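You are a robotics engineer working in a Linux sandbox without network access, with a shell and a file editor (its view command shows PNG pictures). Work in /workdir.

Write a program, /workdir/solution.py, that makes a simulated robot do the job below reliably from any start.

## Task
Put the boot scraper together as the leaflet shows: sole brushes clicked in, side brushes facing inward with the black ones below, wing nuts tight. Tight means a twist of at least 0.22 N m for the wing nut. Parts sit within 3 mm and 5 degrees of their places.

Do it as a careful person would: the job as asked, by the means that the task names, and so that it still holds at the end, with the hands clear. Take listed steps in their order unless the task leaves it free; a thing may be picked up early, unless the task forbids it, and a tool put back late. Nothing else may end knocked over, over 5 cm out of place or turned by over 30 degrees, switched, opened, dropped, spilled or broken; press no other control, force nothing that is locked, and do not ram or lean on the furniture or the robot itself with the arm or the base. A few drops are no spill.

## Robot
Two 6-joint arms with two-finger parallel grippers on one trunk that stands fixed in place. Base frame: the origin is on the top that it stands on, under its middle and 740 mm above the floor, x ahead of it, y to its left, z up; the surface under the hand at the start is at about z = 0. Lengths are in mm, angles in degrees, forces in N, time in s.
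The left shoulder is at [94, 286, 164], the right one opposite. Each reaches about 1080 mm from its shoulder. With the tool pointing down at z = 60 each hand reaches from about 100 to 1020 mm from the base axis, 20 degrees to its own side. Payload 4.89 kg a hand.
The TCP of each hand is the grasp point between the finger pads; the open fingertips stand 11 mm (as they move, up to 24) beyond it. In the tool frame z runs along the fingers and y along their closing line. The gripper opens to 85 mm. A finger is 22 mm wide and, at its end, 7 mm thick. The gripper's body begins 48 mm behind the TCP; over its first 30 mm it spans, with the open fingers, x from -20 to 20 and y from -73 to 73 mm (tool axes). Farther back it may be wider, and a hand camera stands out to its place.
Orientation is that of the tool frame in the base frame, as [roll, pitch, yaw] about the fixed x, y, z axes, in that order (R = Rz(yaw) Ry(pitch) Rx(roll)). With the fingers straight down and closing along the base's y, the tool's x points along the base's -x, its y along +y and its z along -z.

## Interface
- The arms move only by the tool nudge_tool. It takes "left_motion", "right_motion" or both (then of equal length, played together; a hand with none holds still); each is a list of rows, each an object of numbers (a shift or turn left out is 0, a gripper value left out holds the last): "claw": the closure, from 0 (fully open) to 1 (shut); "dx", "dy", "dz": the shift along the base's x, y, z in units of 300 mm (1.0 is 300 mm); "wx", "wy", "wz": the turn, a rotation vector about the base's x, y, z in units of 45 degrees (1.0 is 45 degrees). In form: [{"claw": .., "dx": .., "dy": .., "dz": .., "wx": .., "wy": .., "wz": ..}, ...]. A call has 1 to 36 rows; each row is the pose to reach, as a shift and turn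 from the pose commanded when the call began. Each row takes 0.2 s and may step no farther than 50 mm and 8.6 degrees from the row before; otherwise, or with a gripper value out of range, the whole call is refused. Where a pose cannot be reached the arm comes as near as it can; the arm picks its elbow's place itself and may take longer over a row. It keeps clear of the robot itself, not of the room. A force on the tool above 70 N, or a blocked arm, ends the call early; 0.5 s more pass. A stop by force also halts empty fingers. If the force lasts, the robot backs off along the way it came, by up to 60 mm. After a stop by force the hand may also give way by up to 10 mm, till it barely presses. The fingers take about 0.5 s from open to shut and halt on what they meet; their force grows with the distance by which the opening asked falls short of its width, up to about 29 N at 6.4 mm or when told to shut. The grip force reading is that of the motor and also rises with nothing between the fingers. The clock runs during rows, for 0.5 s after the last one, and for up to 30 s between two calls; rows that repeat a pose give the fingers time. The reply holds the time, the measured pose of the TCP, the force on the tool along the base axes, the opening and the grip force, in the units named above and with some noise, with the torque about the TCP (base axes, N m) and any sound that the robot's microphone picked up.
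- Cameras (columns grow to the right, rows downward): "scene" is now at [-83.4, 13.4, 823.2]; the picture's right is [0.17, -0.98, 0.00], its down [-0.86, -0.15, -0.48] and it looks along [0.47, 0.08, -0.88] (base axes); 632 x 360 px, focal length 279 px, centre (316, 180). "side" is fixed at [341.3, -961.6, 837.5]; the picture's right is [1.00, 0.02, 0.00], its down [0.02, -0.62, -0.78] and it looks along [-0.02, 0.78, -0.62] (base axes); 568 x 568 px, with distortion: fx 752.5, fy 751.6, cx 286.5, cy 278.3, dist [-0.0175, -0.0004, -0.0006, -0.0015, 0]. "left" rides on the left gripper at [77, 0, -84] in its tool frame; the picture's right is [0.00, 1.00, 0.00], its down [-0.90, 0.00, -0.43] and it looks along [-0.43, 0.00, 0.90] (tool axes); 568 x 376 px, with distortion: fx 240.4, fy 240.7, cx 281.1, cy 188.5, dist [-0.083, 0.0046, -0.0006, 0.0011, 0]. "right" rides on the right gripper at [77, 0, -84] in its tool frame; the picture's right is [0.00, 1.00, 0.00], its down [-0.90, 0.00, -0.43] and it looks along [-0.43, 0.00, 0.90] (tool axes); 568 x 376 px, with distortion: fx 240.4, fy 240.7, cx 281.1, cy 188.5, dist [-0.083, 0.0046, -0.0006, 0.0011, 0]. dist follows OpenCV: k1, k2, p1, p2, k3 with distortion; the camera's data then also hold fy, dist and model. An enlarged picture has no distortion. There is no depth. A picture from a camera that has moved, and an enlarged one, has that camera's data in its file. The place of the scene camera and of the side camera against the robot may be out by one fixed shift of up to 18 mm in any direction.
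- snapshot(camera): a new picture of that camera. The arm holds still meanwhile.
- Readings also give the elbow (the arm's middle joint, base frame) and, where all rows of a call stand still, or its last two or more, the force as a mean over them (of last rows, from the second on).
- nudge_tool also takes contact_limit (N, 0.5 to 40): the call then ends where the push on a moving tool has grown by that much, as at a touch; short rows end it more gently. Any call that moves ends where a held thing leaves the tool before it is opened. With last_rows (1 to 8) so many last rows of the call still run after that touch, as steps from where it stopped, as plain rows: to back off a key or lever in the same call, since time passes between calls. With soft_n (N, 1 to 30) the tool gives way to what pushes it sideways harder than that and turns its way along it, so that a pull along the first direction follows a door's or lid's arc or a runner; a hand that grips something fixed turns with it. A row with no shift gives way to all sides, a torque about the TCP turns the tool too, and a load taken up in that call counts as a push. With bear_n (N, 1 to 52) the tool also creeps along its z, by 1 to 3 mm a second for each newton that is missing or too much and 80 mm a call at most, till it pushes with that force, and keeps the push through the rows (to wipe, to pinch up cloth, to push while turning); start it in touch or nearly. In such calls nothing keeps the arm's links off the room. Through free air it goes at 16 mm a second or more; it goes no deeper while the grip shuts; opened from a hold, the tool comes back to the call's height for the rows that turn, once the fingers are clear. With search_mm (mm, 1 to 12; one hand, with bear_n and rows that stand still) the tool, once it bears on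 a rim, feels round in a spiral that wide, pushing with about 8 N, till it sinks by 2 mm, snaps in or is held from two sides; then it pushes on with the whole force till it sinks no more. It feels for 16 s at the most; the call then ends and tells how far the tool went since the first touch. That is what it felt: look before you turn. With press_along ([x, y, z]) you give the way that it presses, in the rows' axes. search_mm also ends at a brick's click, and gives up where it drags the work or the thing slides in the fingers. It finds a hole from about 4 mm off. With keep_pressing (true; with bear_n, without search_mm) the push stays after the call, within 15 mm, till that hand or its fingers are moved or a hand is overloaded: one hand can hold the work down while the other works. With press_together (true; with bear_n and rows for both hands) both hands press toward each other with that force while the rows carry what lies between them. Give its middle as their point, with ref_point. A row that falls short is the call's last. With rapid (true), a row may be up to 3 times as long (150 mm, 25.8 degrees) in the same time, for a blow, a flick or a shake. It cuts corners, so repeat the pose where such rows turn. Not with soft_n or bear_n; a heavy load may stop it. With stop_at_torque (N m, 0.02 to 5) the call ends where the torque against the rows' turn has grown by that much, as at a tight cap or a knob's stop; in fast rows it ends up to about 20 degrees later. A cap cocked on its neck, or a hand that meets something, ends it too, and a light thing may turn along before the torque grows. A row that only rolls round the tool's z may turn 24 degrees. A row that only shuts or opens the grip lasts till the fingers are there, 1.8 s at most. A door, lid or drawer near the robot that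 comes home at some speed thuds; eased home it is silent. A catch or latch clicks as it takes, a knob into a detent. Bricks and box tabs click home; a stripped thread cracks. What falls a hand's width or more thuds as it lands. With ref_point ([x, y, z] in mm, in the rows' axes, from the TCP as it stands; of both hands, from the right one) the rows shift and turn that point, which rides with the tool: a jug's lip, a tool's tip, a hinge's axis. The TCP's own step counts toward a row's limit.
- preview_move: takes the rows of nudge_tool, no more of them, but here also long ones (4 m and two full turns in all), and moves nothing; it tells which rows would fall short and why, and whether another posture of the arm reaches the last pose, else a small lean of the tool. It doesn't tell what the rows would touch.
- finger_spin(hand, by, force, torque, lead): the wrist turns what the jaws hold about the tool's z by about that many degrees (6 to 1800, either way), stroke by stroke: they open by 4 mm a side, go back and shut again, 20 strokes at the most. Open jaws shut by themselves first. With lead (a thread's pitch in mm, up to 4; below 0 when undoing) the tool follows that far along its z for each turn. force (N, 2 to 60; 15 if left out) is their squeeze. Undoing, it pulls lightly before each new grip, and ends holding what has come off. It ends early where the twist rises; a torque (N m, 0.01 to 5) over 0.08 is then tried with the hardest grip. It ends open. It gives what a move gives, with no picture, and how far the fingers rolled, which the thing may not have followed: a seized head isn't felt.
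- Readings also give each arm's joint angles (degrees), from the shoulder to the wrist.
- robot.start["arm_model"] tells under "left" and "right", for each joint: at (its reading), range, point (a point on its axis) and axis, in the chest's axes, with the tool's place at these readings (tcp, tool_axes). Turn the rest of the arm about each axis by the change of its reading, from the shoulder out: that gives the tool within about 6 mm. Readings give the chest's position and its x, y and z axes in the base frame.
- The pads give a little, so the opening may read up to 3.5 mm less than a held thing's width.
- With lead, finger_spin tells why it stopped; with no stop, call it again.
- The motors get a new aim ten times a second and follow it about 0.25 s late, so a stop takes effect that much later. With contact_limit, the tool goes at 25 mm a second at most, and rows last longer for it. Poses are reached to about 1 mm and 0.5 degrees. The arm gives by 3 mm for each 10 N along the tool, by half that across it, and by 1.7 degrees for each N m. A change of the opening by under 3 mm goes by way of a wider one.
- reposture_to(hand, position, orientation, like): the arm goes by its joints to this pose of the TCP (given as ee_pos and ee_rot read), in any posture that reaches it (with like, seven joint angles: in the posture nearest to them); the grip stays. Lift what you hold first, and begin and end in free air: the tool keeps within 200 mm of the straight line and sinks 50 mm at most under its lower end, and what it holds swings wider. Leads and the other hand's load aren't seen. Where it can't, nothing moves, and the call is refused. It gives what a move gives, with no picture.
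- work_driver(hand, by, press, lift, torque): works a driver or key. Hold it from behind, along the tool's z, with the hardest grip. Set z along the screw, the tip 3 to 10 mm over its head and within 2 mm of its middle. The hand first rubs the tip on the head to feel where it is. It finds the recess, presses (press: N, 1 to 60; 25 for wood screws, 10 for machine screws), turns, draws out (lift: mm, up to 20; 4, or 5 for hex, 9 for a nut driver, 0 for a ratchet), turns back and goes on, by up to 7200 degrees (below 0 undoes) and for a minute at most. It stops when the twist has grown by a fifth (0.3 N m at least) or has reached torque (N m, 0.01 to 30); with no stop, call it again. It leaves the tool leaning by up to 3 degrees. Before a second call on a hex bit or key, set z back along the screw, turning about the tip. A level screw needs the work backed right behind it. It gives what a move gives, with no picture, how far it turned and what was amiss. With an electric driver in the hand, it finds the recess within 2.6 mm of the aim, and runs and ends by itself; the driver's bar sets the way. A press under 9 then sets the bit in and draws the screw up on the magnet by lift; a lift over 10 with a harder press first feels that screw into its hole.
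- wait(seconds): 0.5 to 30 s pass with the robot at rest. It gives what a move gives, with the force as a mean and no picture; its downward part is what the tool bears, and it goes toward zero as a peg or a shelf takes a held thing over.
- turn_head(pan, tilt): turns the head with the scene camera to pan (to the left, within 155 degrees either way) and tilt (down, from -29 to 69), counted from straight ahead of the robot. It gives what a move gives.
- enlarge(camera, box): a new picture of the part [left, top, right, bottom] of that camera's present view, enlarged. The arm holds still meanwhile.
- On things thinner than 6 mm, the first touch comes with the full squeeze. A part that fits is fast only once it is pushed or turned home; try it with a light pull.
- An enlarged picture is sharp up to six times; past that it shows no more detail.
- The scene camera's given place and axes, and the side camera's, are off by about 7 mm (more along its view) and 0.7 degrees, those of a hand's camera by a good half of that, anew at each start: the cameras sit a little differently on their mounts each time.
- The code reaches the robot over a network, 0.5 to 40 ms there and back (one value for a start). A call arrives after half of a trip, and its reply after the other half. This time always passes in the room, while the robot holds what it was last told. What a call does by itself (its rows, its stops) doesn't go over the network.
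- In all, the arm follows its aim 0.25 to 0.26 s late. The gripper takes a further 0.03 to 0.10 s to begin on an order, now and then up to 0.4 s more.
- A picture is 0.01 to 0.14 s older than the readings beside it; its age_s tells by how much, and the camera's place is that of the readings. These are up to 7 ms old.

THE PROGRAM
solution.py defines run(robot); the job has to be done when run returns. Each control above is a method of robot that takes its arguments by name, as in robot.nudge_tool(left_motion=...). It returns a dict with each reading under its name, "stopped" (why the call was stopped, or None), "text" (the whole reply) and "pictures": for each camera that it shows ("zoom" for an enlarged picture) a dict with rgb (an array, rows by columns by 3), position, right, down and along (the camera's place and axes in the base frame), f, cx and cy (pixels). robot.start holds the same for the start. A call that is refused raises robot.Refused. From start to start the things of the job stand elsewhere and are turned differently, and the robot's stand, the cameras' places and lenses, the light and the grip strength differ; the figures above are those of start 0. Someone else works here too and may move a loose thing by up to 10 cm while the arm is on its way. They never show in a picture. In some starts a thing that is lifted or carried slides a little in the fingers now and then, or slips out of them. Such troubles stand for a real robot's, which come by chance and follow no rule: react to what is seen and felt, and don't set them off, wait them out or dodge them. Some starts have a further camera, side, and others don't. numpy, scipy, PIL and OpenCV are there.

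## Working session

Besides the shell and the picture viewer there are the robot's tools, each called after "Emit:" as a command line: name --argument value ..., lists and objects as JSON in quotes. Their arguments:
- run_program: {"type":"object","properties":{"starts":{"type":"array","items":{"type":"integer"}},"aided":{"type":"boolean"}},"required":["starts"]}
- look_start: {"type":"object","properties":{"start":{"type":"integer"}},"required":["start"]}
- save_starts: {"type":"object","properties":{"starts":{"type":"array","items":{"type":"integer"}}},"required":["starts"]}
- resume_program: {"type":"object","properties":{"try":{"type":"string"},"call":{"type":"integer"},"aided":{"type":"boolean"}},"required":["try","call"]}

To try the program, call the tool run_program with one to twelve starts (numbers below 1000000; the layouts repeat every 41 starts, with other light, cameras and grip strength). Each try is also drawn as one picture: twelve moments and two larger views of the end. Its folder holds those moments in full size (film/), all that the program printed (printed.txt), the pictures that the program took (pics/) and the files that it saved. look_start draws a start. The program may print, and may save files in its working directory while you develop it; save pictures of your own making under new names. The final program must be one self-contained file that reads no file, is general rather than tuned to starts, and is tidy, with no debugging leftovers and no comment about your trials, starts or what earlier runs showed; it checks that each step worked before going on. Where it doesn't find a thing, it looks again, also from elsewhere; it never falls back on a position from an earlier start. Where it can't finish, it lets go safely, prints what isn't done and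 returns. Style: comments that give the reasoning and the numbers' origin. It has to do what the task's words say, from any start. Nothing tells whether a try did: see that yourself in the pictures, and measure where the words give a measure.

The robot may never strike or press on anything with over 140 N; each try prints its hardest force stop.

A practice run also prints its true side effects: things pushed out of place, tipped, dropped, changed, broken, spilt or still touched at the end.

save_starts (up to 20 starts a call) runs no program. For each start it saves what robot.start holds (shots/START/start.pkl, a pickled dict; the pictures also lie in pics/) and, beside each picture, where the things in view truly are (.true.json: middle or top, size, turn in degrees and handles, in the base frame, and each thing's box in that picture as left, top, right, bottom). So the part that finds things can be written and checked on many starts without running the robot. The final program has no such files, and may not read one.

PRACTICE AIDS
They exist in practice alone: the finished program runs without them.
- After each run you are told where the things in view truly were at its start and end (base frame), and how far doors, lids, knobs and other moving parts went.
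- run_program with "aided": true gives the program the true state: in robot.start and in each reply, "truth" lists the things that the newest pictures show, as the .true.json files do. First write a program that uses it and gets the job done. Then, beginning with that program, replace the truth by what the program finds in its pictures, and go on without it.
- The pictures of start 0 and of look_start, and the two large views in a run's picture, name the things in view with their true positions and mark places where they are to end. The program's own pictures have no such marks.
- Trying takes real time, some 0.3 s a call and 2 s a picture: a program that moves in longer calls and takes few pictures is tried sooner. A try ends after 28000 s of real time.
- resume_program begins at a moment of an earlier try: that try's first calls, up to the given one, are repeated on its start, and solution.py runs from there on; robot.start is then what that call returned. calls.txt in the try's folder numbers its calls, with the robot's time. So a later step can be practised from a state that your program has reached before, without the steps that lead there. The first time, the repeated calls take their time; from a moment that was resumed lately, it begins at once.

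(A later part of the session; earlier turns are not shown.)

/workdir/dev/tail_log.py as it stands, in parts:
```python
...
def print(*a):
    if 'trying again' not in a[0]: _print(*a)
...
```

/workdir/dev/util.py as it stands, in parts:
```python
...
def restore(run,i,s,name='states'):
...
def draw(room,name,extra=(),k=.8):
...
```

```bash
cd /workdir; cat src/p91_handle.py
```

```text
# ---------------------------------------------------------------- handling parts

def pick_up(grip, part):
    hand, room = grip.hand, grip.hand.room
    hand.travel(at_height(grip.pose(part), TRAVEL_Z), grip.opening)
    if not part.astray:  # such a one has just been looked at
        if not hand.creep(grip.pose(part) + lift(LOOK_RISE)):
            hand.shunned.append(hand.pose)
            raise PartLost(f"something is in the way over the {part.kind.name}", part)
        seen = inspect(hand, part)
        room.exchange(part, seen)
        part = seen
    pose = grip.pose(part)
    if way_down_gap(hand, pose, grip.opening, room.boxes(without=part))[0] <= 0:
        raise Trouble(f"the {part.kind.name} needs another grip")
    askew = grip.askew or part.astray
    try:
        hand.settle(at_height(pose, min(pose[2] + part.kind.height + 4, TRAVEL_Z)), 1.0)
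        if not part.astray:
            hand.settle(pose)
        elif not hand.creep(pose, 4):  # what it lies on is in the way; the tips go deeper as they shut
            hand.follow(hand.pose + lift(1 + fingertip(grip.width) - fingertip(grip.opening)))
        hand.hold(1, 0)
        if hand.width < 4 or (abs(hand.width - grip.width) > 4 and not askew):
            raise Trouble(f"the fingers did not close on the {part.kind.name}")
    except Trouble as trouble:
        hand.shunned.append(pose)
        room.fumbles += 1
        raise PartLost(str(trouble), part) from trouble
    room.exchange(part)
    room.fumbles = 0
    # The pads centre the part and line it up; only its place along them is left to chance.
    along = (hand.pose - pose)[:2] @ heading(part.yaw + grip.local[5]) * heading(grip.local[5])
    local = grip.level + np.r_[along, hand.pose[2] - pose[2], 0, 0, 0]
    hand.grip = replace(grip, local=local, width=hand.width, askew=askew)
    if not (grip.local[3:5].any() or askew or part.kind is SOLE):  # a sole's shadow blurs its ends
        along, across, score = seen_in_hand(hand)
        if score > LEAST_FIT[part.kind]:
            hand.grip.shift(along)
            # What shows beside the middle between the pads is an error of the camera's place.
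            hand.camera.mount[0] -= 0.5 * np.clip(across, -1, 1)
    hand.lift_out()


def seen_in_hand(hand):
    """Where the carried part shows, against where it is taken to be: along, across, and the fit."""
    part = hand.grip.part(hand.pose)
    seen = measure(hand.zoom(part.corners(8)), part, OUTLINES[part.kind], (5, 3), TURN_REACH[part.kind])
    return np.r_[(seen.xy - part.xy) @ about_z(hand.pose[5])[:2, :2], seen.score]


def put_down(hand, places=None):
    """Puts the carried part on the table, if it can at a spot from which it gets to one of the places."""
    room, clutter_before = hand.room, list(hand.room.clutter)
    places = places or [place for place in room.empty_places() if place.kind is hand.grip.kind.standing]
    # How early it may touch: one held askew may hang low, and surely does if it touches early at two spots.
    for hang in (45 if hand.grip.askew else 14, 14 + hand.grip.kind.length * 0.6, 14 + hand.grip.kind.length):
        way = best_spot(hand.grip, places)
        if way is None:
            break
        hand.grip, spot = way
        pose = hand.grip.pose(spot)
        hand.travel(at_height(pose, TRAVEL_Z))
        if hand.creep(pose + lift(15), 4):
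            hand.follow([pose + lift(height) for height in np.arange(14, -40, -1.5)], contact_limit=3)
        if hand.pose[2] < pose[2] + hang:
            if hand.pose[2] > pose[2] + 14:
                room.clutter = clutter_before
            hand.sink(pose[2] + 2, 5)
            room.loose.append(replace(spot, score=1.0, astray=hand.grip.askew))
            hand.let_go()
            hand.line(hand.aim - np.r_[20 * tool_axes(hand.aim)[:, 2], 0, 0, 0], step=3)  # a finger may be under it
            hand.rise()
            return
        room.clutter.append(spot.box())
        hand.grip = replace(hand.grip, askew=True)
        hand.rise()
    raise Trouble(f"there is no room to put the {hand.grip.kind.name} down")


def set_aside(hands, parts, places=None):
    """Moves the part that is easiest to get at to a better spot. Tells if any could be got at."""
    picks = [(grip, part) for part in parts if (grip := easiest_grip(hands, part))]
    if picks:
        grip, part = min(picks, key=lambda pick: pick[0].cost)
        pick_up(grip, part)
        put_down(grip.hand, places)
    return bool(picks)


def shove(hands, part):
    """Pushes a part with shut fingers to where it is easier to grip. Tells if there was such a way."""
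    room = hands[0].room
    room.exchange(part)  # once pushed, it is not in the way where it is now
    way = next((way for way in shoves(hands, part) if way[0].route(way[0].aim, at_height(way[1], TRAVEL_Z))), None)
    room.loose.append(part)
    if way is None:
        return False
    hand, start, end, goal = way
    hand.travel(at_height(start, TRAVEL_Z), 0)
    hand.shunned.append(start)
    if not hand.creep(start, 4):
        hand.follow(hand.pose + lift(2))
    hand.creep(at_height(end, hand.aim[2]), 8)
    room.exchange(part, replace(goal, xy=goal.xy + (hand.pose - end)[:2], astray=True))
    room.fumbles = 0
    hand.line(hand.pose + 5 * (start - end) / stride(start - end))
    hand.rise()
    return True


def towed(base, stud, pull):
    """The base at moments of a pull on one stud. It turns as if all its weight rubbed 135 from its middle."""
    track = [base]
    for step in [pull / 6] * 6:
        across = norm(stud) * heading(base.yaw + direction(stud) + 90)
        turn = across @ step / (135 ** 2 + stud @ stud)
        base = replace(base, xy=base.xy + step - turn * across, yaw=base.yaw + np.degrees(turn))
        track.append(base)
    return track


def parts_on_track(room, track):
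    return [part for part in room.loose if box_distance(on_table(part.spine()[:, :2]), [base.box() for base in track])
            .min() < part.kind.width / 2 + 5]


def best_pull(hands, z):
    """The stud, pull, hand and yaw that bring the base into reach with the least ado."""
    room, pulls = hands[0].room, []
    for distance, stud, aside in itertools.product((20, 32, 45, 60, 80, 100, 120), STUDS, (0, -30, 30, -55, 55)):
        pull = distance * heading(room.base.yaw + direction(stud) + aside)
        track = towed(room.base, stud, pull)
        if box_distance(track[-1].corners(), room.furniture() + room.clutter).min() > 3:
            pulls.append((distance + abs(aside) / 4 + 50 * len(parts_on_track(room, track)), stud, pull, track[-1]))
    for _, stud, pull, goal in sorted(pulls, key=lambda pull: pull[0]):
        if not out_of_reach(hands, goal, 8):
            boxes = room.furniture() + room.scraper(STUDS[norm(STUDS - stud) > 0])
            ends = [base.points([*stud, 0]) for base in (room.base, goal)]
            ways = [(min(way_down_gap(hand, hand.arm.unwound([make_pose(xy, z, yaw) for xy in ends]), 30, boxes)),
                     hand, yaw) for hand in hands for yaw in ANY_YAW]
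            if ways := [way for way in ways if way[0] >= GRIP_GAP]:
                # Best of all, a finger pushes the stud with its face.
                facing = max(ways, key=lambda way: min(way[0], 20) - 8 * abs(pull @ heading(way[2])) / norm(pull))
                return stud, pull, *facing[1:]
    raise Trouble("there is no place for the base at which the arms can work")


def pull_base(hands):
    """Pulls the base by a stud to where the arms can work at all its places, or clears the way for that."""
    room = hands[0].room
    # Half way up the stud the fingertips are above the soles, and the palm is above the stud's top.
    stack = [place.z + place.kind.height for place in room.filled if place.kind in (SLEEVE, BLACK, YELLOW)]
    z = max([50] + stack) + 2 + fingertip(8)
    stud, pull, hand, yaw = best_pull(hands, z)
    track = towed(room.base, stud, pull)
    if in_the_way := parts_on_track(room, track):
        swept = [base.box() for base in track]
        room.clutter += swept
        try:
            if not (set_aside(hands, in_the_way) or shove(hands, in_the_way[0])):
                raise Trouble("a part that cannot be got at lies in the way of the base")
        finally:
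            room.clutter = [shape for shape in room.clutter if shape not in swept]
        return

    locate_base(hand, hand.arm.unwound(make_pose(room.base.points([*stud, 0]), TRAVEL_Z, yaw)))
    if norm(room.base.xy - track[0].xy) < 5:
        pose = hand.arm.unwound(make_pose(room.base.points([*stud, 0]), z, yaw))
        hand.travel(at_height(pose, TRAVEL_Z), 30)
        hand.settle(at_height(pose, STUD_TOP + 30), 1.0)
        hand.settle(pose)
        hand.hold(1, 0)
        # The base takes 20 N to slide, under which the arm gives by 5 mm and sags. Left to that,
        # it would press the base's feet down till they stick; 7 N upward is far from tipping it.
        hand.hold(4, bear_n=7, press_along=[0, 0, 1])
        start = hand.pose
        hand.line(start + np.r_[pull * (1 + 5 / norm(pull)), 0, 0, 0, 0], step=1.5, bear_n=7, press_along=[0, 0, 1])
        hand.aim = hand.pose
        hand.hold(1, 30)
        room.base = towed(room.base, stud, (hand.pose - start)[:2])[-1]
        hand.rise()
        locate_base(hand, hand.aim)


# ---------------------------------------------------------------- fitting parts

# Height of a part's underside just before it meets the base: fences 19, slots 33, studs 100.4.
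ENTRY = {SOLE: 23.0, BAR: 36.0, **dict.fromkeys((SLEEVE, BLACK, YELLOW, NUT), STUD_TOP + 3)}
# A part that shows farther than this from its place in the fingers is gripped anew. Sleeves find their way anyhow.
MOST_SLIDE = {SOLE: 4.0, BAR: 1.2, SLEEVE: 4.0, BLACK: 1.2, YELLOW: 1.2, NUT: 1.8}
PITCH = 1.25  # of the M8 studs
TIGHT = 0.38  # N m; 0.22 is asked, a reading strays by 0.05, and the thread bears 0.9


def line_up(hand, place, yaw):
    """Takes the carried part to just above its place, and returns the pose at which it is home."""
    room = hand.room
    locate_base(hand, at_height(hand.grip.pose(place.on(room.base, yaw)), TRAVEL_Z))
    home = hand.grip.pose(place.on(room.base, yaw))
    if way_down_gap(hand, home, place.kind.opening, room.furniture())[0] <= 0:
        raise Trouble("the base has moved out of this hand's reach")
    if stride(at_height(home, TRAVEL_Z) - hand.aim) > 10:
        hand.travel(at_height(home, TRAVEL_Z))
    entry = lift(ENTRY[place.kind] - place.z)
    hand.settle(home + entry + lift(6), 1.0)
    along = seen_in_hand(hand)[0]
    if abs(along) > MOST_SLIDE[place.kind]:
        raise Trouble(f"the {place.kind.name} has slid in the fingers")
    if place.kind is SOLE:  # against the dark plate its end shows well, though by half a mm too short
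        hand.grip.shift(along + 0.5)
        home = hand.grip.pose(place.on(room.base, yaw))
    hand.settle(home + entry)
    return home


def click_in(hand):
    """A sole brush snaps in under 8 N, or under 16 N if its ramps have to guide it."""
    room, before = hand.room, hand.room.heard
    for force in (2, 5, 10, 16):
        hand.hold(6, bear_n=force)
        heard = room.heard[len(before):]
        if force >= 10 and heard.rfind("snap") > heard.rfind("pop"):
            room.heard = before
            return True
    return False


def slide_in(hand, home):
    """Lowers a long part into its slots or over its studs. Where it catches, it is tried a little aside."""
    way = 1
    for attempt, shift in enumerate([(0, 0), (1, 0), (-1, 0), (0, 1), (0, -1), (2, 0), (-2, 0)]):
        if attempt:
            aside = about_z(home[5])[:2, :2] @ shift * 0.9 * way
            goal = np.r_[home[:2] + aside, hand.pose[2] + 2.5, home[3:]]
            hand.follow(goal)
            hand.correct(goal)
        # 3 N on one end would turn it in the fingers; the last edge to catch on lies 20 below the first.
        past = max(home[2], home[2] + ENTRY[hand.grip.kind] - hand.grip.part(home).z - 28)
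        if hand.sink(past, 2.2) < 3.5 and hand.sink(home[2], 4) < 3.5:
            return True
        if not attempt:  # away from the end that the moment shows to bear
            way = np.sign(hand.moment[:2] @ heading(home[5] + 90)) or 1
    return False


def thread_on(hand):
    """Lowers a sleeve until the gripper's body, 48 behind the TCP, is just over the stud."""
    end = STUD_TOP - 48 + 3
    for width in (2, 3, 4):
        if hand.sink(end, 5) < 2:
            return True
        hand.hold(2, bear_n=5, search_mm=width)
    return hand.sink(end, 5) < 2


def start_nut(hand):
    """Sets the nut on the stud's tip and gives it half a turn, which takes up the thread."""
    hand.hold(10, bear_n=2.5)
    nut = hand.grip.part(hand.pose)
    hand.follow([hand.grip.pose(replace(nut, yaw=nut.yaw - turn)) for turn in np.linspace(0, 178, 24)],
                bear_n=3, stop_at_torque=0.3)
    return hand.tug()


def tighten(hand, first):
    """Turns the started nut down in strokes of half a turn, each from the pose first, until it is tight."""
    nut = Thing(NUT, first[:2], 0)
    for stroke in range(1, 19):
        start = first - lift(stroke * PITCH / 2)
        hand.hold(1, 50)  # wider than the wings
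        hand.roll(start[5] - hand.aim[5])
        hand.settle(start, 0.8)
        hand.hold(1, 0)
        if hand.width < NUT.width - 5:
            raise PartLost("the wing nut is not between the fingers", nut)
        if hand.roll(-180, PITCH / 2, stop_at_torque=0.2):
            continue
        twists = [0]
        while hand.aim[5] > start[5] - 180:  # at rest the reading is a mean, and a true one
            hand.follow([hand.aim - [0, 0, 0, 0, 0, 5]] * 4)
            twists.append(hand.moment[2])
            if np.mean(twists[-2:]) > TIGHT:
                if stroke < 7:  # it has 6.5 mm to go, which is ten strokes
                    hand.room.faults.append("a wing nut binds before it is down")
                return
    raise PartLost("the wing nut has not taken up the thread", nut)


def fit(hand, place, yaw):
    room, kind = hand.room, place.kind
    home = line_up(hand, place, yaw)
    entry = hand.aim
    if kind is SOLE:
        done = click_in(hand)
    elif kind is NUT:
        done = start_nut(hand)
    else:
        done = thread_on(hand) if kind is SLEEVE else slide_in(hand, home)
    if not done:
        raise Trouble(f"the {kind.name} did not go home")
    if kind is NUT:
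        nut = hand.grip.part(hand.pose)
        first = make_pose(nut.xy, STUD_TOP - 0.9 + hand.grip.local[2], entry[5])
        hand.grip = None
        tighten(hand, first)
        hand.hold(1, 50)
    else:
        hand.let_go()
    room.filled.append(place)
    hand.rise()


def press_on(hands, place):
    """Presses on the part at a place with the fingertips. Tells if it then has its height."""
    room, kind = hands[0].room, place.kind
    ways = [(gap, hand, yaw) for hand in hands for yaw, gap in fitting_gaps(hand, place, room.base).items()
            if (yaw - place.yaws[0]) % 180 == 90 * (kind is SOLE) or kind is SLEEVE]
    _, hand, yaw = max(ways, key=lambda way: way[0])
    width = 11 if kind is SLEEVE else 0  # astride the stud
    middle = [0, -13.5 * (kind in (BLACK, YELLOW)), kind.height + fingertip(width)]  # between a side brush's holes

    def on_top():
        top = place.on(room.base).points(middle)
        return hand.arm.unwound(make_pose(top, top[2], room.base.yaw + yaw))

    locate_base(hand, at_height(on_top(), TRAVEL_Z))
    hand.travel(at_height(on_top(), TRAVEL_Z), width)
    if hand.creep(at_height(on_top(), STUD_TOP + 55), 3):
        hand.correct(at_height(on_top(), STUD_TOP + 55), 1.0)
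        hand.creep(on_top() + lift(8), 3)
    if hand.sink(on_top()[2] - 6, 4) < 12 and kind is SOLE:
        hand.hold(6, bear_n=18)
        hand.hold(3, bear_n=4)
    above = hand.pose[2] - on_top()[2]
    hand.rise()
    return abs(above) < (1.5 if kind is SOLE else 3)


def press_home(hands, part):
    """If a part has fallen onto an empty place of its own, presses it home. Tells if that worked."""
    room = hands[0].room
    for place in room.empty_places():
        if part.kind is not NUT and place.holds(part, room.base) and press_on(hands, place):
            room.exchange(part)
            room.filled.append(place)
            return True
    return False


def reseat_soles(hands):
    """Presses the sole brushes in again after one has been heard to pop out."""
    room = hands[0].room
    for place in [place for place in room.filled if place.kind is SOLE]:
        if not press_on(hands, place):
            room.filled.remove(place)
            room.loose.append(replace(place.on(room.base), score=1.0, astray=True))
    room.heard = ""
```

```bash
cd /workdir/dev; cat util.py; cat t61.py; cat t59.py; cat t38.py; cat tr.sh; ls ../runs | tail -32
```

```text
import numpy as np, cv2, pickle, json, glob, os
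from scipy.spatial.transform import Rotation as Rot
def project(pic,P):
    P=np.atleast_2d(P)-pic['position']
    z=P@pic['along']; x=P@pic['right']/z; y=P@pic['down']/z
    bad=z<=0
    if 'dist' in pic and pic['dist'] is not None:
        k1,k2,p1,p2,k3=pic['dist']; r2=x*x+y*y; g=1+k1*r2+k2*r2*r2; bad|=r2>3.5
        x,y=x*g+2*p1*x*y+p2*(r2+2*x*x), y*g+p1*(r2+2*y*y)+2*p2*x*y
    o=np.c_[pic['f']*x+pic['cx'],pic.get('fy',pic['f'])*y+pic['cy']]; o[bad]=-1e4
    return o
def rays(pic,uv):
    uv=np.atleast_2d(np.array(uv,float))
    K=np.array([[pic['f'],0,pic['cx']],[0,pic.get('fy',pic['f']),pic['cy']],[0,0,1]])
    n=cv2.undistortPointsIter(uv[:,None],K,np.array(pic.get('dist',np.zeros(5)),float),None,None,(3,40,1e-9))[:,0]
    return n[:,:1]*pic['right']+n[:,1:]*pic['down']+pic['along']
def onplane(pic,uv,z):
    d=rays(pic,uv); return pic['position']+d*((z-pic['position'][2])/d[:,2:])
def ortho(pic,x0,x1,y0,y1,res,z=0):
    xs=np.arange(x1,x0,-res); ys=np.arange(y1,y0,-res)
    X,Y=np.meshgrid(xs,ys,indexing='ij')
    uv=project(pic,np.c_[X.ravel(),Y.ravel(),np.full(X.size,z)]).reshape(*X.shape,2).astype(np.float32)
    return cv2.remap(pic['rgb'],uv[...,0],uv[...,1],cv2.INTER_LINEAR)
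def loadpic(path):
    d=json.load(open(path[:-4]+'.json'))
    d={k:(np.array(v,float) if isinstance(v,list) else v) for k,v in d.items()}
    d['rgb']=cv2.imread(path)[:,:,::-1].copy(); return d
def start(s): return pickle.load(open(f'/workdir/shots/{s if int(s)<102 else int(s)%41}/start.pkl','rb'))
def truth(s):
    T={}
    for f in glob.glob(f'/workdir/shots/{s}/pics/*.true.json'):
        for t in json.load(open(f))['things']: T[(t['name'],tuple(t['centre']))]=t
    return list(T.values())
def grid(ims,n,size=None):
    if size: ims=[cv2.resize(i,size,interpolation=cv2.INTER_AREA) for i in ims]
    ims=[np.dstack([i]*3) if i.ndim==2 else i for i in ims]
    while len(ims)%n: ims.append(np.zeros_like(ims[0]))
    return np.vstack([np.hstack(ims[i:i+n]) for i in range(0,len(ims),n)])
def save(name,im): cv2.imwrite('/workdir/v/'+name+'.png',im[:,:,::-1] if im.ndim==3 else im)
def unpack(d,cams):
    import main as M
    p=M.Picture.__new__(M.Picture)
    p.rgb=cv2.imdecode(d['img'],1); p.camera=cams[d['side']]
    p.given_place,p.given_axes,p.focal,p.centre,p.distortion=d['place'],d['axes'],d['focal'],d['centre'],d['dist']
    p.hidden=np.unpackbits(d['hidden'])[:p.rgb.shape[0]*p.rgb.shape[1]].reshape(p.rgb.shape[:2])*255
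    p.meta=d; return p
NAMES={'sole brush':'SOLE','scraper bar':'BAR','spacer sleeve':'SLEEVE','stiff side brush':'BLACK','soft side brush':'YELLOW','wing nut':'NUT','scraper base':'BASE'}
def thing_of(t):
    import main as M
    k=getattr(M,NAMES[t['name']])
    return M.Thing(k,np.array(t['centre'][:2],float),t['yaw']-(90 if k in (M.SOLE,M.BLACK,M.YELLOW) else 0),t['foot_top_z'][0])
def load(path):
    import main as M
    D=pickle.load(open(path,'rb')); cams={'left':M.Camera(),'right':M.Camera()}
    P=[unpack(d,cams) for d in D['pics']]
    for p in P:
        if p.meta['tag']=='first': M.learn_table_tint(p)
    things=[]
    for t in D['truth']:
        t=thing_of(t)
        if not any(o.kind is t.kind and np.linalg.norm(o.xy-t.xy)<10 for o in things): things.append(t)
    return P,things,cams
def world(s):
    import main as M
    d=pickle.load(open('/workdir/dev/rooms.pkl','rb'))[s]; room=M.Room(); room.studs_known=True; room.corner,room.fixtures,room.clutter=d['corner'],d['fixtures'],d['clutter']
    K={k.name:k for k in list(M.KIT)+[M.BASE]}; T=[M.Thing(K[n],xy,yaw) for n,xy,yaw in d['things']]
    room.base=[t for t in T if t.kind is M.BASE][0]; room.loose=[t for t in T if t.kind is not M.BASE]
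    class R: pass
    R.start=start(s); R.start.setdefault('text','')
    L,Rr=M.Hand(R,'left',room),M.Hand(R,'right',room); L.other,Rr.other=Rr,L
    return room,(L,Rr)
def run_pics(run):
    import main as M
    K=kinds(); out=[]
    for d in pickle.load(open(f'/workdir/runs/{run}/data.pkl','rb')):
        cam=M.Camera(); cam.mount=d['mount']; cam.table_tint=d['tint']; p=unpack(d,{d['side']:cam})
        for key in('base','held','arg'):
            v=d.get(key); setattr(p,key,M.Thing(K[v[0]],v[1],v[2],v[3]) if isinstance(v,tuple) else v)
        p.tag,p.n,p.pose=d['tag'],d['n'],d['pose']; out.append(p)
    return out
def drawn(p,thing=None,outline=None,text=''):
    import main as M
    im=p.rgb.copy(); im[p.hidden>0]=im[p.hidden>0]*.7+[0,0,40]
    if thing is not None:
        for u in p.project(thing.points((outline or M.OUTLINES[thing.kind]).edges[:,:3])): cv2.circle(im,tuple(np.round(u).astype(int)),1,(255,0,0),-1)
    cv2.putText(im,'%d %s'%(p.n,text),(5,20),0,.7,(255,255,0),2); return im
def replay_room(run,s):
    import main as M
    P=run_pics(run); room,H=world(s); L=[p for p in P if p.tag=='look_down'][:16]
    last={p.meta['side']:p.camera.mount for p in P}
    for p in L: p.camera.mount=last[p.meta['side']]
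    views=[(L[i].arg,L[i:i+2]) for i in range(0,len(L),2)]
    room.base=[p for p in P if p.tag=='inspect'][0].base; room.loose=[]; room.clutter=[]
    plan=M.map_table(room,views)
    for v in views: M.note_parts(room,*v)
    room.clutter=M.clutter(plan,room.boxes())
    return room,H
def restore(run,i,s,name='states'):
    import main as M, itertools
    d=pickle.load(open(f'/workdir/runs/{run}/{name}.pkl','rb'))[i]
    K=kinds()
    room=M.Room(); room.studs_known=True; room.corner,room.fixtures,room.clutter=d['corner'],d['fixtures'],d['clutter']
    T=lambda v:M.Thing(K[v[0]],*v[1:])
    room.base=T(d['base']); room.loose=[T(v) for v in d['loose']]; A=list(itertools.chain(*M.STEPS)); room.filled=[A[i] for i in d['filled']]; room.foreign=d.get('foreign',room.foreign)
    if not isinstance(room.foreign,dict): room.foreign=foreign_of(run,room)
    class R: pass
    R.start=start(s); R.start.setdefault('text','')
    L,Rr=M.Hand(R,'left',room),M.Hand(R,'right',room); L.other,Rr.other=Rr,L
    for h,v in zip((L,Rr),d['hands']): h.pose,h.aim,h.shunned=v['pose'],v['aim'],v['shunned']; h.heel=M.direction(h.arm.spheres(h.pose)[0][0,M.HEEL]-h.arm.shoulder)
    return room,(L,Rr),d

def kinds():
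    import main as M
    K={k.name:k for k in list(M.KIT)+[M.BASE]}; K.update({'L.'+k.name:k for k in M.LYING.values()}); K.update({'U.'+k.name:k for k in M.UPSIDE_DOWN.values()}); K['E.scraper bar']=M.BAR_ON_END; return K

_F={}
def foreign_of(run,room):
    import main as M
    if run not in _F:
        P=run_pics(run); L=[p for p in P if p.tag=='look_down'][:16]; last={p.meta['side']:p.camera.mount for p in P}
        for p in L: p.camera.mount=last[p.meta['side']]
        plan=M.Plan(L,(90,room.corner[1]-1400),room.corner-8,0,3.0)
        e=plan.seen&(M.box_distance(M.on_table(plan.xy),[thing_of(t).box() for p in L for t in p.meta['truth'] if t['name'] in NAMES])>25)
        _F[run]={k:plan.xy[e&(v>.7)] for k,v in M.surfaces(plan).items()}
    return _F[run]

def draw(room,name,extra=(),k=.8):
    import main as M
    im=np.full((int(900*k),int(1450*k),3),255,np.uint8)
    def px(q): return np.int32(np.c_[(1080-q[:,1])*k,(800-q[:,0])*k])
    for b,c in [(p.box(),(230,230,120)) for p in extra]+[(b,(0,0,0)) for b in room.furniture()]+[(b,(0,150,0)) for b in room.scraper()]+[(b,(255,0,0)) for b in room.clutter]+[(p.box(),(0,0,255)) for p in room.loose]:
        cv2.polylines(im,[px(M.box_corners(b)[[0,2,6,4]])],True,c,1)
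    for r in(64,198): cv2.circle(im,tuple(px(np.array([[60,420]]))[0]),int(r*k),(0,0,0))
    if name: save(name,im)
    return im
from util import *; import main as M, itertools
np.set_printoptions(precision=0,suppress=True,linewidth=200)
for s in [1,42,83,3,44,85,12,53,94,18,59,100,20,25,66,26,67,27,68,5,46]:
    room,H=world(s%41); base=room.base; room.base=None; room.loose=[]; room.clutter=[]; room.fixtures=[]
    class R: start=start(s)
    L,Rr=M.Hand(R,'left',room),M.Hand(R,'right',room); L.other,Rr.other=Rr,L
    first=[h.picture_from(R.start['pictures'][h.side]) for h in (L,Rr)]
    for p in first: M.learn_table_tint(p)
    true=room.corner; room.corner=M.table_corner(first)
    L.berth=L.pose
    pts=base.points(np.c_[M.grid(M.spread(130,9),M.spread(108,9)),np.full(81,13)])
    cov=first[0].shows(pts); out=['%.2f'%cov.mean()]
    for sl in((0,0),(20,-15)):
        v=Rr.viewpoint(np.r_[260,420,20.],400,300,sl)
        if v is None or not Rr.route(Rr.aim,v[0],L.pose): out.append('none'); continue
        c=Rr.view(v[0]).shows(pts); cov|=c; out.append('off %.0f own %.2f all %.2f'%(v[1],c.mean(),cov.mean()))
    print(s,'bearing %.0f'%L.arm.bearing(L.pose),room.corner-true,*out)
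from util import *; import main as M, sys, time
np.set_printoptions(precision=0,suppress=True,linewidth=200)
for s in map(int,sys.argv[1:]):
    room,H=world(s); t0=time.time()
    if not M.out_of_reach(H,room.base,5): print(s,'no pull'); continue
    stud,pull,h,yaw=M.best_pull(H,76); tr=M.towed(room.base,stud,pull)
    print(s,stud,pull,'aside %.0f'%M.wrap(M.direction(pull)-room.base.yaw-M.direction(stud)),h.side,yaw,'moves',tr[-1].xy-room.base.xy,'%.1f'%(tr[-1].yaw-room.base.yaw),[p.kind.name for p in M.parts_on_track(room,tr)],'%.1fs'%(time.time()-t0),flush=True)
from util import *; import main as M, sys, time
np.set_printoptions(precision=1,suppress=True,linewidth=200)
def nm(k): return ('E.' if k is M.BAR_ON_END else 'U.' if k in M.UPSIDE_DOWN.values() else 'L.' if k.tipped_from else '')+k.name
def brief(p): return '%s%s (%.0f %.0f z%.0f y%.0f) %.2f'%('*'*p.astray,nm(p.kind)[:8],*p.xy,p.z,p.yaw,p.score)
def rounds(run,s,lo=0,hi=1e9,show=False):
    R=pickle.load(open(f'/workdir/runs/{run}/rounds.pkl','rb')); P=[p for p in run_pics(run) if p.tag=='look_round']
    for i,d in enumerate(R):
        if not lo<=d['n']<=hi: continue
        end=R[i+1]['n'] if i+1<len(R) else 1e9
        L=[p for p in P if d['n']<p.n<=end]
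        if not L: continue
        room,H,_=restore(run,i,s,'rounds'); a=L[0].arg; kind=list(M.KIT)[int(a[3])]
        on=M.box_distance(M.on_table(a[:2]),room.scraper())<a[2]; t0=time.process_time()
        F=M.find_astray(room,kind,L,a[:2],a[2],range(0,103 if on else 43,6))
        T={tuple(t['centre']):t for p in L for t in p.meta['truth'] if getattr(M,NAMES.get(t['name'],'UP')) is kind and M.norm(np.array(t['centre'][:2])-a[:2])<a[2]+10}
        print(d['n'],a[:3],[brief(f) for f in F],'| T',[(np.round(t['centre']).astype(int).tolist(),t.get('tilt',0)) for t in T.values()],'%.1fs'%(time.process_time()-t0))
if __name__=='__main__':
    rounds(sys.argv[1],int(sys.argv[1].split('start')[1]),int(sys.argv[2]),int(sys.argv[3]))
#!/bin/bash
# tr.sh RUN [from] [to]: the log without routine lines
awk -v a=${2:-0} -v b=${3:-99999} '$1>=a && $1<=b' /workdir/runs/$1/log.txt | grep -v -E "  base \[|  in hand|  inspect|  click True|  slide True|  thread True|  start nut True|  tight|heard: snap|calibrate|local .* cost .*xx" | sed -E 's/ +/ /g; s/ local .*open/ o/; s/TROUBLE in/T/; s/true-est/t-e/; s/A force.*//' | awk '!/PICK/ || /\*/ || 1' | cut -c1-${W:-150}
026_start138
026_start139
026_start140
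026_start141
026_start142
026_start165
026_start167
026_start171
026_start172
027_start167
028_start167
029_start20
029_start21
029_start22
029_start23
029_start24
029_start25
029_start26
029_start27
029_start28
029_start29
030_start26
032_start206
032_start208
032_start212
032_start217
032_start223
032_start61
032_start65
032_start66
032_start67
032_start68
```

```bash
cd /workdir; W=200 dev/tr.sh 032_start66 | head -60; grep -n -i "leant" runs/032_start66/all.txt | head
```

```text
 4 5 first base base (290 473 z0 y-0) 0.74 t-e [-3.6 -2.3] dz 0.0 yaw -1.9 tilt 0
 50 56 fit [[], [0.1, 0.2, 0.3, 0.1, 0.1, 0.1, 0.1, 0.0, 0.2, 0.1]] [array([-0., 0., 0., -0., 0., -0.]), array([-1.6, 1.8, -6.8, -0.1, -0.2, -0.5])] t-e [-0.4 1. ] dz 0.4 yaw 0.1 tilt 0
 75 82 fit [[0.1, 0.1, 0.1, 0.1, 0.2, 0.3, 0.1, 0.0, 0.2, 0.0, 0.2, 0.1, 0.2], [0.2, 0.2, 0.2, 0.3, 0.1, 0.1, 0.2, 0.1, 0.3, 0.2]] [array([-1.2, -2.3, -5.9, 0.2, -0.2, -0.5]), array([-2.3, 2. , -6.9, 
 100 109 survey [736. 936.] 9 [] 15
 100 109 PULL [286.2 470. ] -2.16
 100 109 plan [ 95. -35.] [99.1 13.3] left 285 -> [380.3 468.3] 6.77
 100 109 PICK left scraper (460 400 z0 y76) 1.00 o 30 cost 32.72
 116 166 PUT scraper (420 331 z0 y0) 1.00
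 116 166 pulled [286.2 470. ] -2.16
 116 166 PULL [286.2 470. ] -2.16
 116 166 plan [ 95. -35.] [99.1 13.3] left 285 -> [380.3 468.3] 6.77
 140 203 pulled [374.6 465.5] 12.63
 140 203 PULL [374.6 465.5] 12.63
 140 203 plan [ 95. -35.] [ 14.7 -28.4] left 30 -> [390.9 446.1] 7.44
 140 203 PICK right yellow s (212 308 z0 y6) 0.84 o 66 cost 24
 150 242 ! LEANT ['the left upper arm leant on something, up to 5 N']
 154 257 T put_down : there is no room to put the yellow side brush down
 154 257 T put_down : there is no room to put the yellow side brush down
 154 257 T put_down : there is no room to put the yellow side brush down
 154 257 T put_down : there is no room to put the yellow side brush down
 154 257 T put_down : there is no room to put the yellow side brush down
 154 257 T put_down : there is no room to put the yellow side brush down
 154 257 T put_down : there is no room to put the yellow side brush down
 154 257 T put_down : there is no room to put the yellow side brush down
 154 257 T put_down : there is no room to put the yellow side brush down
 154 257 T put_down : there is no room to put the yellow side brush down
 154 257 T put_down : there is no room to put the yellow side brush down
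 154 257 T put_down : there is no room to put the yellow side brush down
 154 257 T put_down : there is no room to put the yellow side brush down
 154 257 ENOUGH
 154 257 END cpu 90.48 real 529.26 pics 82
90: 150   242    ! LEANT ['the left upper arm leant on something, up to 5 N']
```

```bash
cd /workdir; sed -n 76,100p runs/032_start66/all.txt | cut -c1-260; cd dev; cat > t62.py <<'E'
from util import *; import main as M
np.set_printoptions(precision=1,suppress=True,linewidth=200)
room,H,d=restore('032_start66',0,25)
print(d['hands']); print(room.base, room.clutter)
draw(room,'a')
E
python3 t62.py
```

```text
 140   203   pulled [374.6 465.5] 12.63
 140   203 PULL [374.6 465.5] 12.63
 140   203   plan [ 95. -35.] [ 14.7 -28.4] left 30 -> [390.9 446.1] 7.44
 140   203 PICK right yellow s (212 308 z0 y6) 0.84 local [  5.1  -0.   30.4   0.   24.  180. ] open 66 cost 24
   141 218.1 l r11  [307.7, 317.4, 618.0] [179.8, 0.4, -180.0] F [-1.4, -0.2, 0.4] M [0.01, -0.01, -0.04] w 30.4  
   142 223.3 r r20  [242.8, 123.3, 310.8] [166.3, 9.2, -49.9] F [0.6, -0.3, 0.8] M [0.01, -0.03, 0.01] w 65.8  
   143 225.6 r r8  [217.7, 308.7, 178.6] [179.9, 24.2, 6.7] F [-0.2, -0.2, -0.3] M [-0.01, -0.01, -0.02] w 65.8  
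   144 229.8 r r13 {'contact_limit': 7.0} [217.1, 307.6, 100.4] [-179.9, 24.1, 6.4] F [0.8, 0.2, 0.3] M [0.04, 0.02, 0.01] w 65.8  
 145   230   inspect [-0.4 -0.6] -0.06 true-est [0.6 0.3] dz 0.0 yaw -0.4 tilt 0
   146 232.8 r r9 {'contact_limit': 7.0} [216.7, 308.3, 60.1] [-179.9, 24.1, 6.4] F [-0.1, -1.2, -0.2] M [-0.02, 0.03, 0.0] w 65.8  
   147 235.2 r r8 {'contact_limit': 7.0} [216.6, 308.1, 30.8] [-179.9, 24.1, 6.4] F [0.9, 0.3, -0.4] M [0.0, 0.0, -0.01] w 65.8  
   148 236.6 r r1  [216.4, 307.5, 30.6] [179.9, 23.7, 6.3] F [-0.4, 0.7, 0.0] M [-0.01, -0.07, 0.0] w 53.0  
   149 238.9 r r7 {'contact_limit': 7.0} [231.8, 308.0, 45.5] [180.0, 23.9, 6.3] F [0.7, -0.6, -1.3] M [-0.03, 0.01, 0.0] w 53.0  
   150 242.0 r r13  [232.2, 307.4, 180.7] [180.0, 23.5, 6.3] F [2.7, 0.2, -2.2] M [0.02, -0.2, -0.02] w 53.1  
 150   242    ! LEANT ['the left upper arm leant on something, up to 5 N']
   151 247.5 r r20  [581.1, 144.7, 179.5] [-176.5, 20.0, -121.0] F [0.1, 0.6, -0.5] M [0.04, 0.02, -0.03] w 53.1  
   152 248.4 r r2  [615.8, 127.2, 180.5] [-179.9, 24.3, -134.9] F [-1.2, 0.5, -0.1] M [0.03, -0.02, 0.02] w 53.1  
   153 253.9 r r19 {'contact_limit': 4} [617.2, 127.7, 66.7] [180.0, 24.3, -135.0] F [-0.3, 0.0, -0.8] M [-0.01, -0.03, 0.0] w 52.8 stopped in row 14 (right hand): the force on the tool changed by as much as was asked; the commanded pose now  
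   154 257.1 r r13  [616.9, 127.4, 180.5] [179.8, 23.9, -135.0] F [0.0, -0.4, -0.6] M [0.0, 0.02, 0.01] w 52.8  
 154   257 TROUBLE in put_down : there is no room to put the yellow side brush down
 154   257 TROUBLE in put_down : there is no room to put the yellow side brush down
 154   257 TROUBLE in put_down : there is no room to put the yellow side brush down
 154   257 TROUBLE in put_down : there is no room to put the yellow side brush down
 154   257 TROUBLE in put_down : there is no room to put the yellow side brush down
 154   257 TROUBLE in put_down : there is no room to put the yellow side brush down
[{'pose': array([307.7, 317.4, 618. ,   0.2,  -0.4,   0. ]), 'aim': array([307.7, 317.4, 618. ,   0.2,  -0.4,   0. ]), 'shunned': [], 'grip': None}, {'pose': array([616.9, 127.4, 180.5,  17. , -16.8,  45. ]), 'aim': array([616.9, 127.4, 180.5,  17. , -16.8,  45. ]), 'shunned': [], 'grip': ('yellow side brush', array([  4.8,  -0. ,  30.6,   0. ,  24. , 180. ]), 66, 53.0)}]
Thing(kind=Kind(name='base', length=244, width=200, height=13.0, opening=0, tips=0, tipped_from=None), xy=array([374.6, 465.5]), yaw=np.float64(12.628418218319071), z=np.float64(-0.0004424394318469098), score=0.0, astray=False) [[276.0, -291.5, np.float64(6.123233995736766e-17), np.float64(1.0), 6.5, 17.0, 42, 0, 0], [493.5, -242.0, np.float64(6.123233995736766e-17), np.float64(1.0), 29.0, 9.5, 42, 0, 0], [335.3324890136719, -185.67886352539062, np.float64(0.0733313696074752), np.float64(0.9973076306894939), 13.857694625854492, 117.84900665283203, 42, 0, 0], [486.0, -147.5, np.float64(6.123233995736766e-17), np.float64(1.0), 33.5, 11.0, 42, 0, 0], [475.5, -51.5, np.float64(6.123233995736766e-17), np.float64(1.0), 36.5, 9.5, 42, 0, 0], [325.5, -17.0, np.float64(6.123233995736766e-17), np.float64(1.0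), 32.0, 87.5, 42, 0, 0], [457.5, 47.5, np.float64(6.123233995736766e-17), np.float64(1.0), 30.5, 18.5, 42, 0, 0], [347.2500305175781, 58.750003814697266, np.float64(0.7071067811865476), np.float64(0.7071067811865475), 21.091880798339844, 20.03122329711914, 42, 0, 0], [271.5, 59.5, np.float64(6.123233995736766e-17), np.float64(1.0), 15.5, 15.5, 42, 0, 0], [np.float64(620.0), np.float64(131.0), np.float64(-0.7071067811865477), np.float64(-0.7071067811865475), 78.0, 26.5, 26.0, 0, 0]]
```

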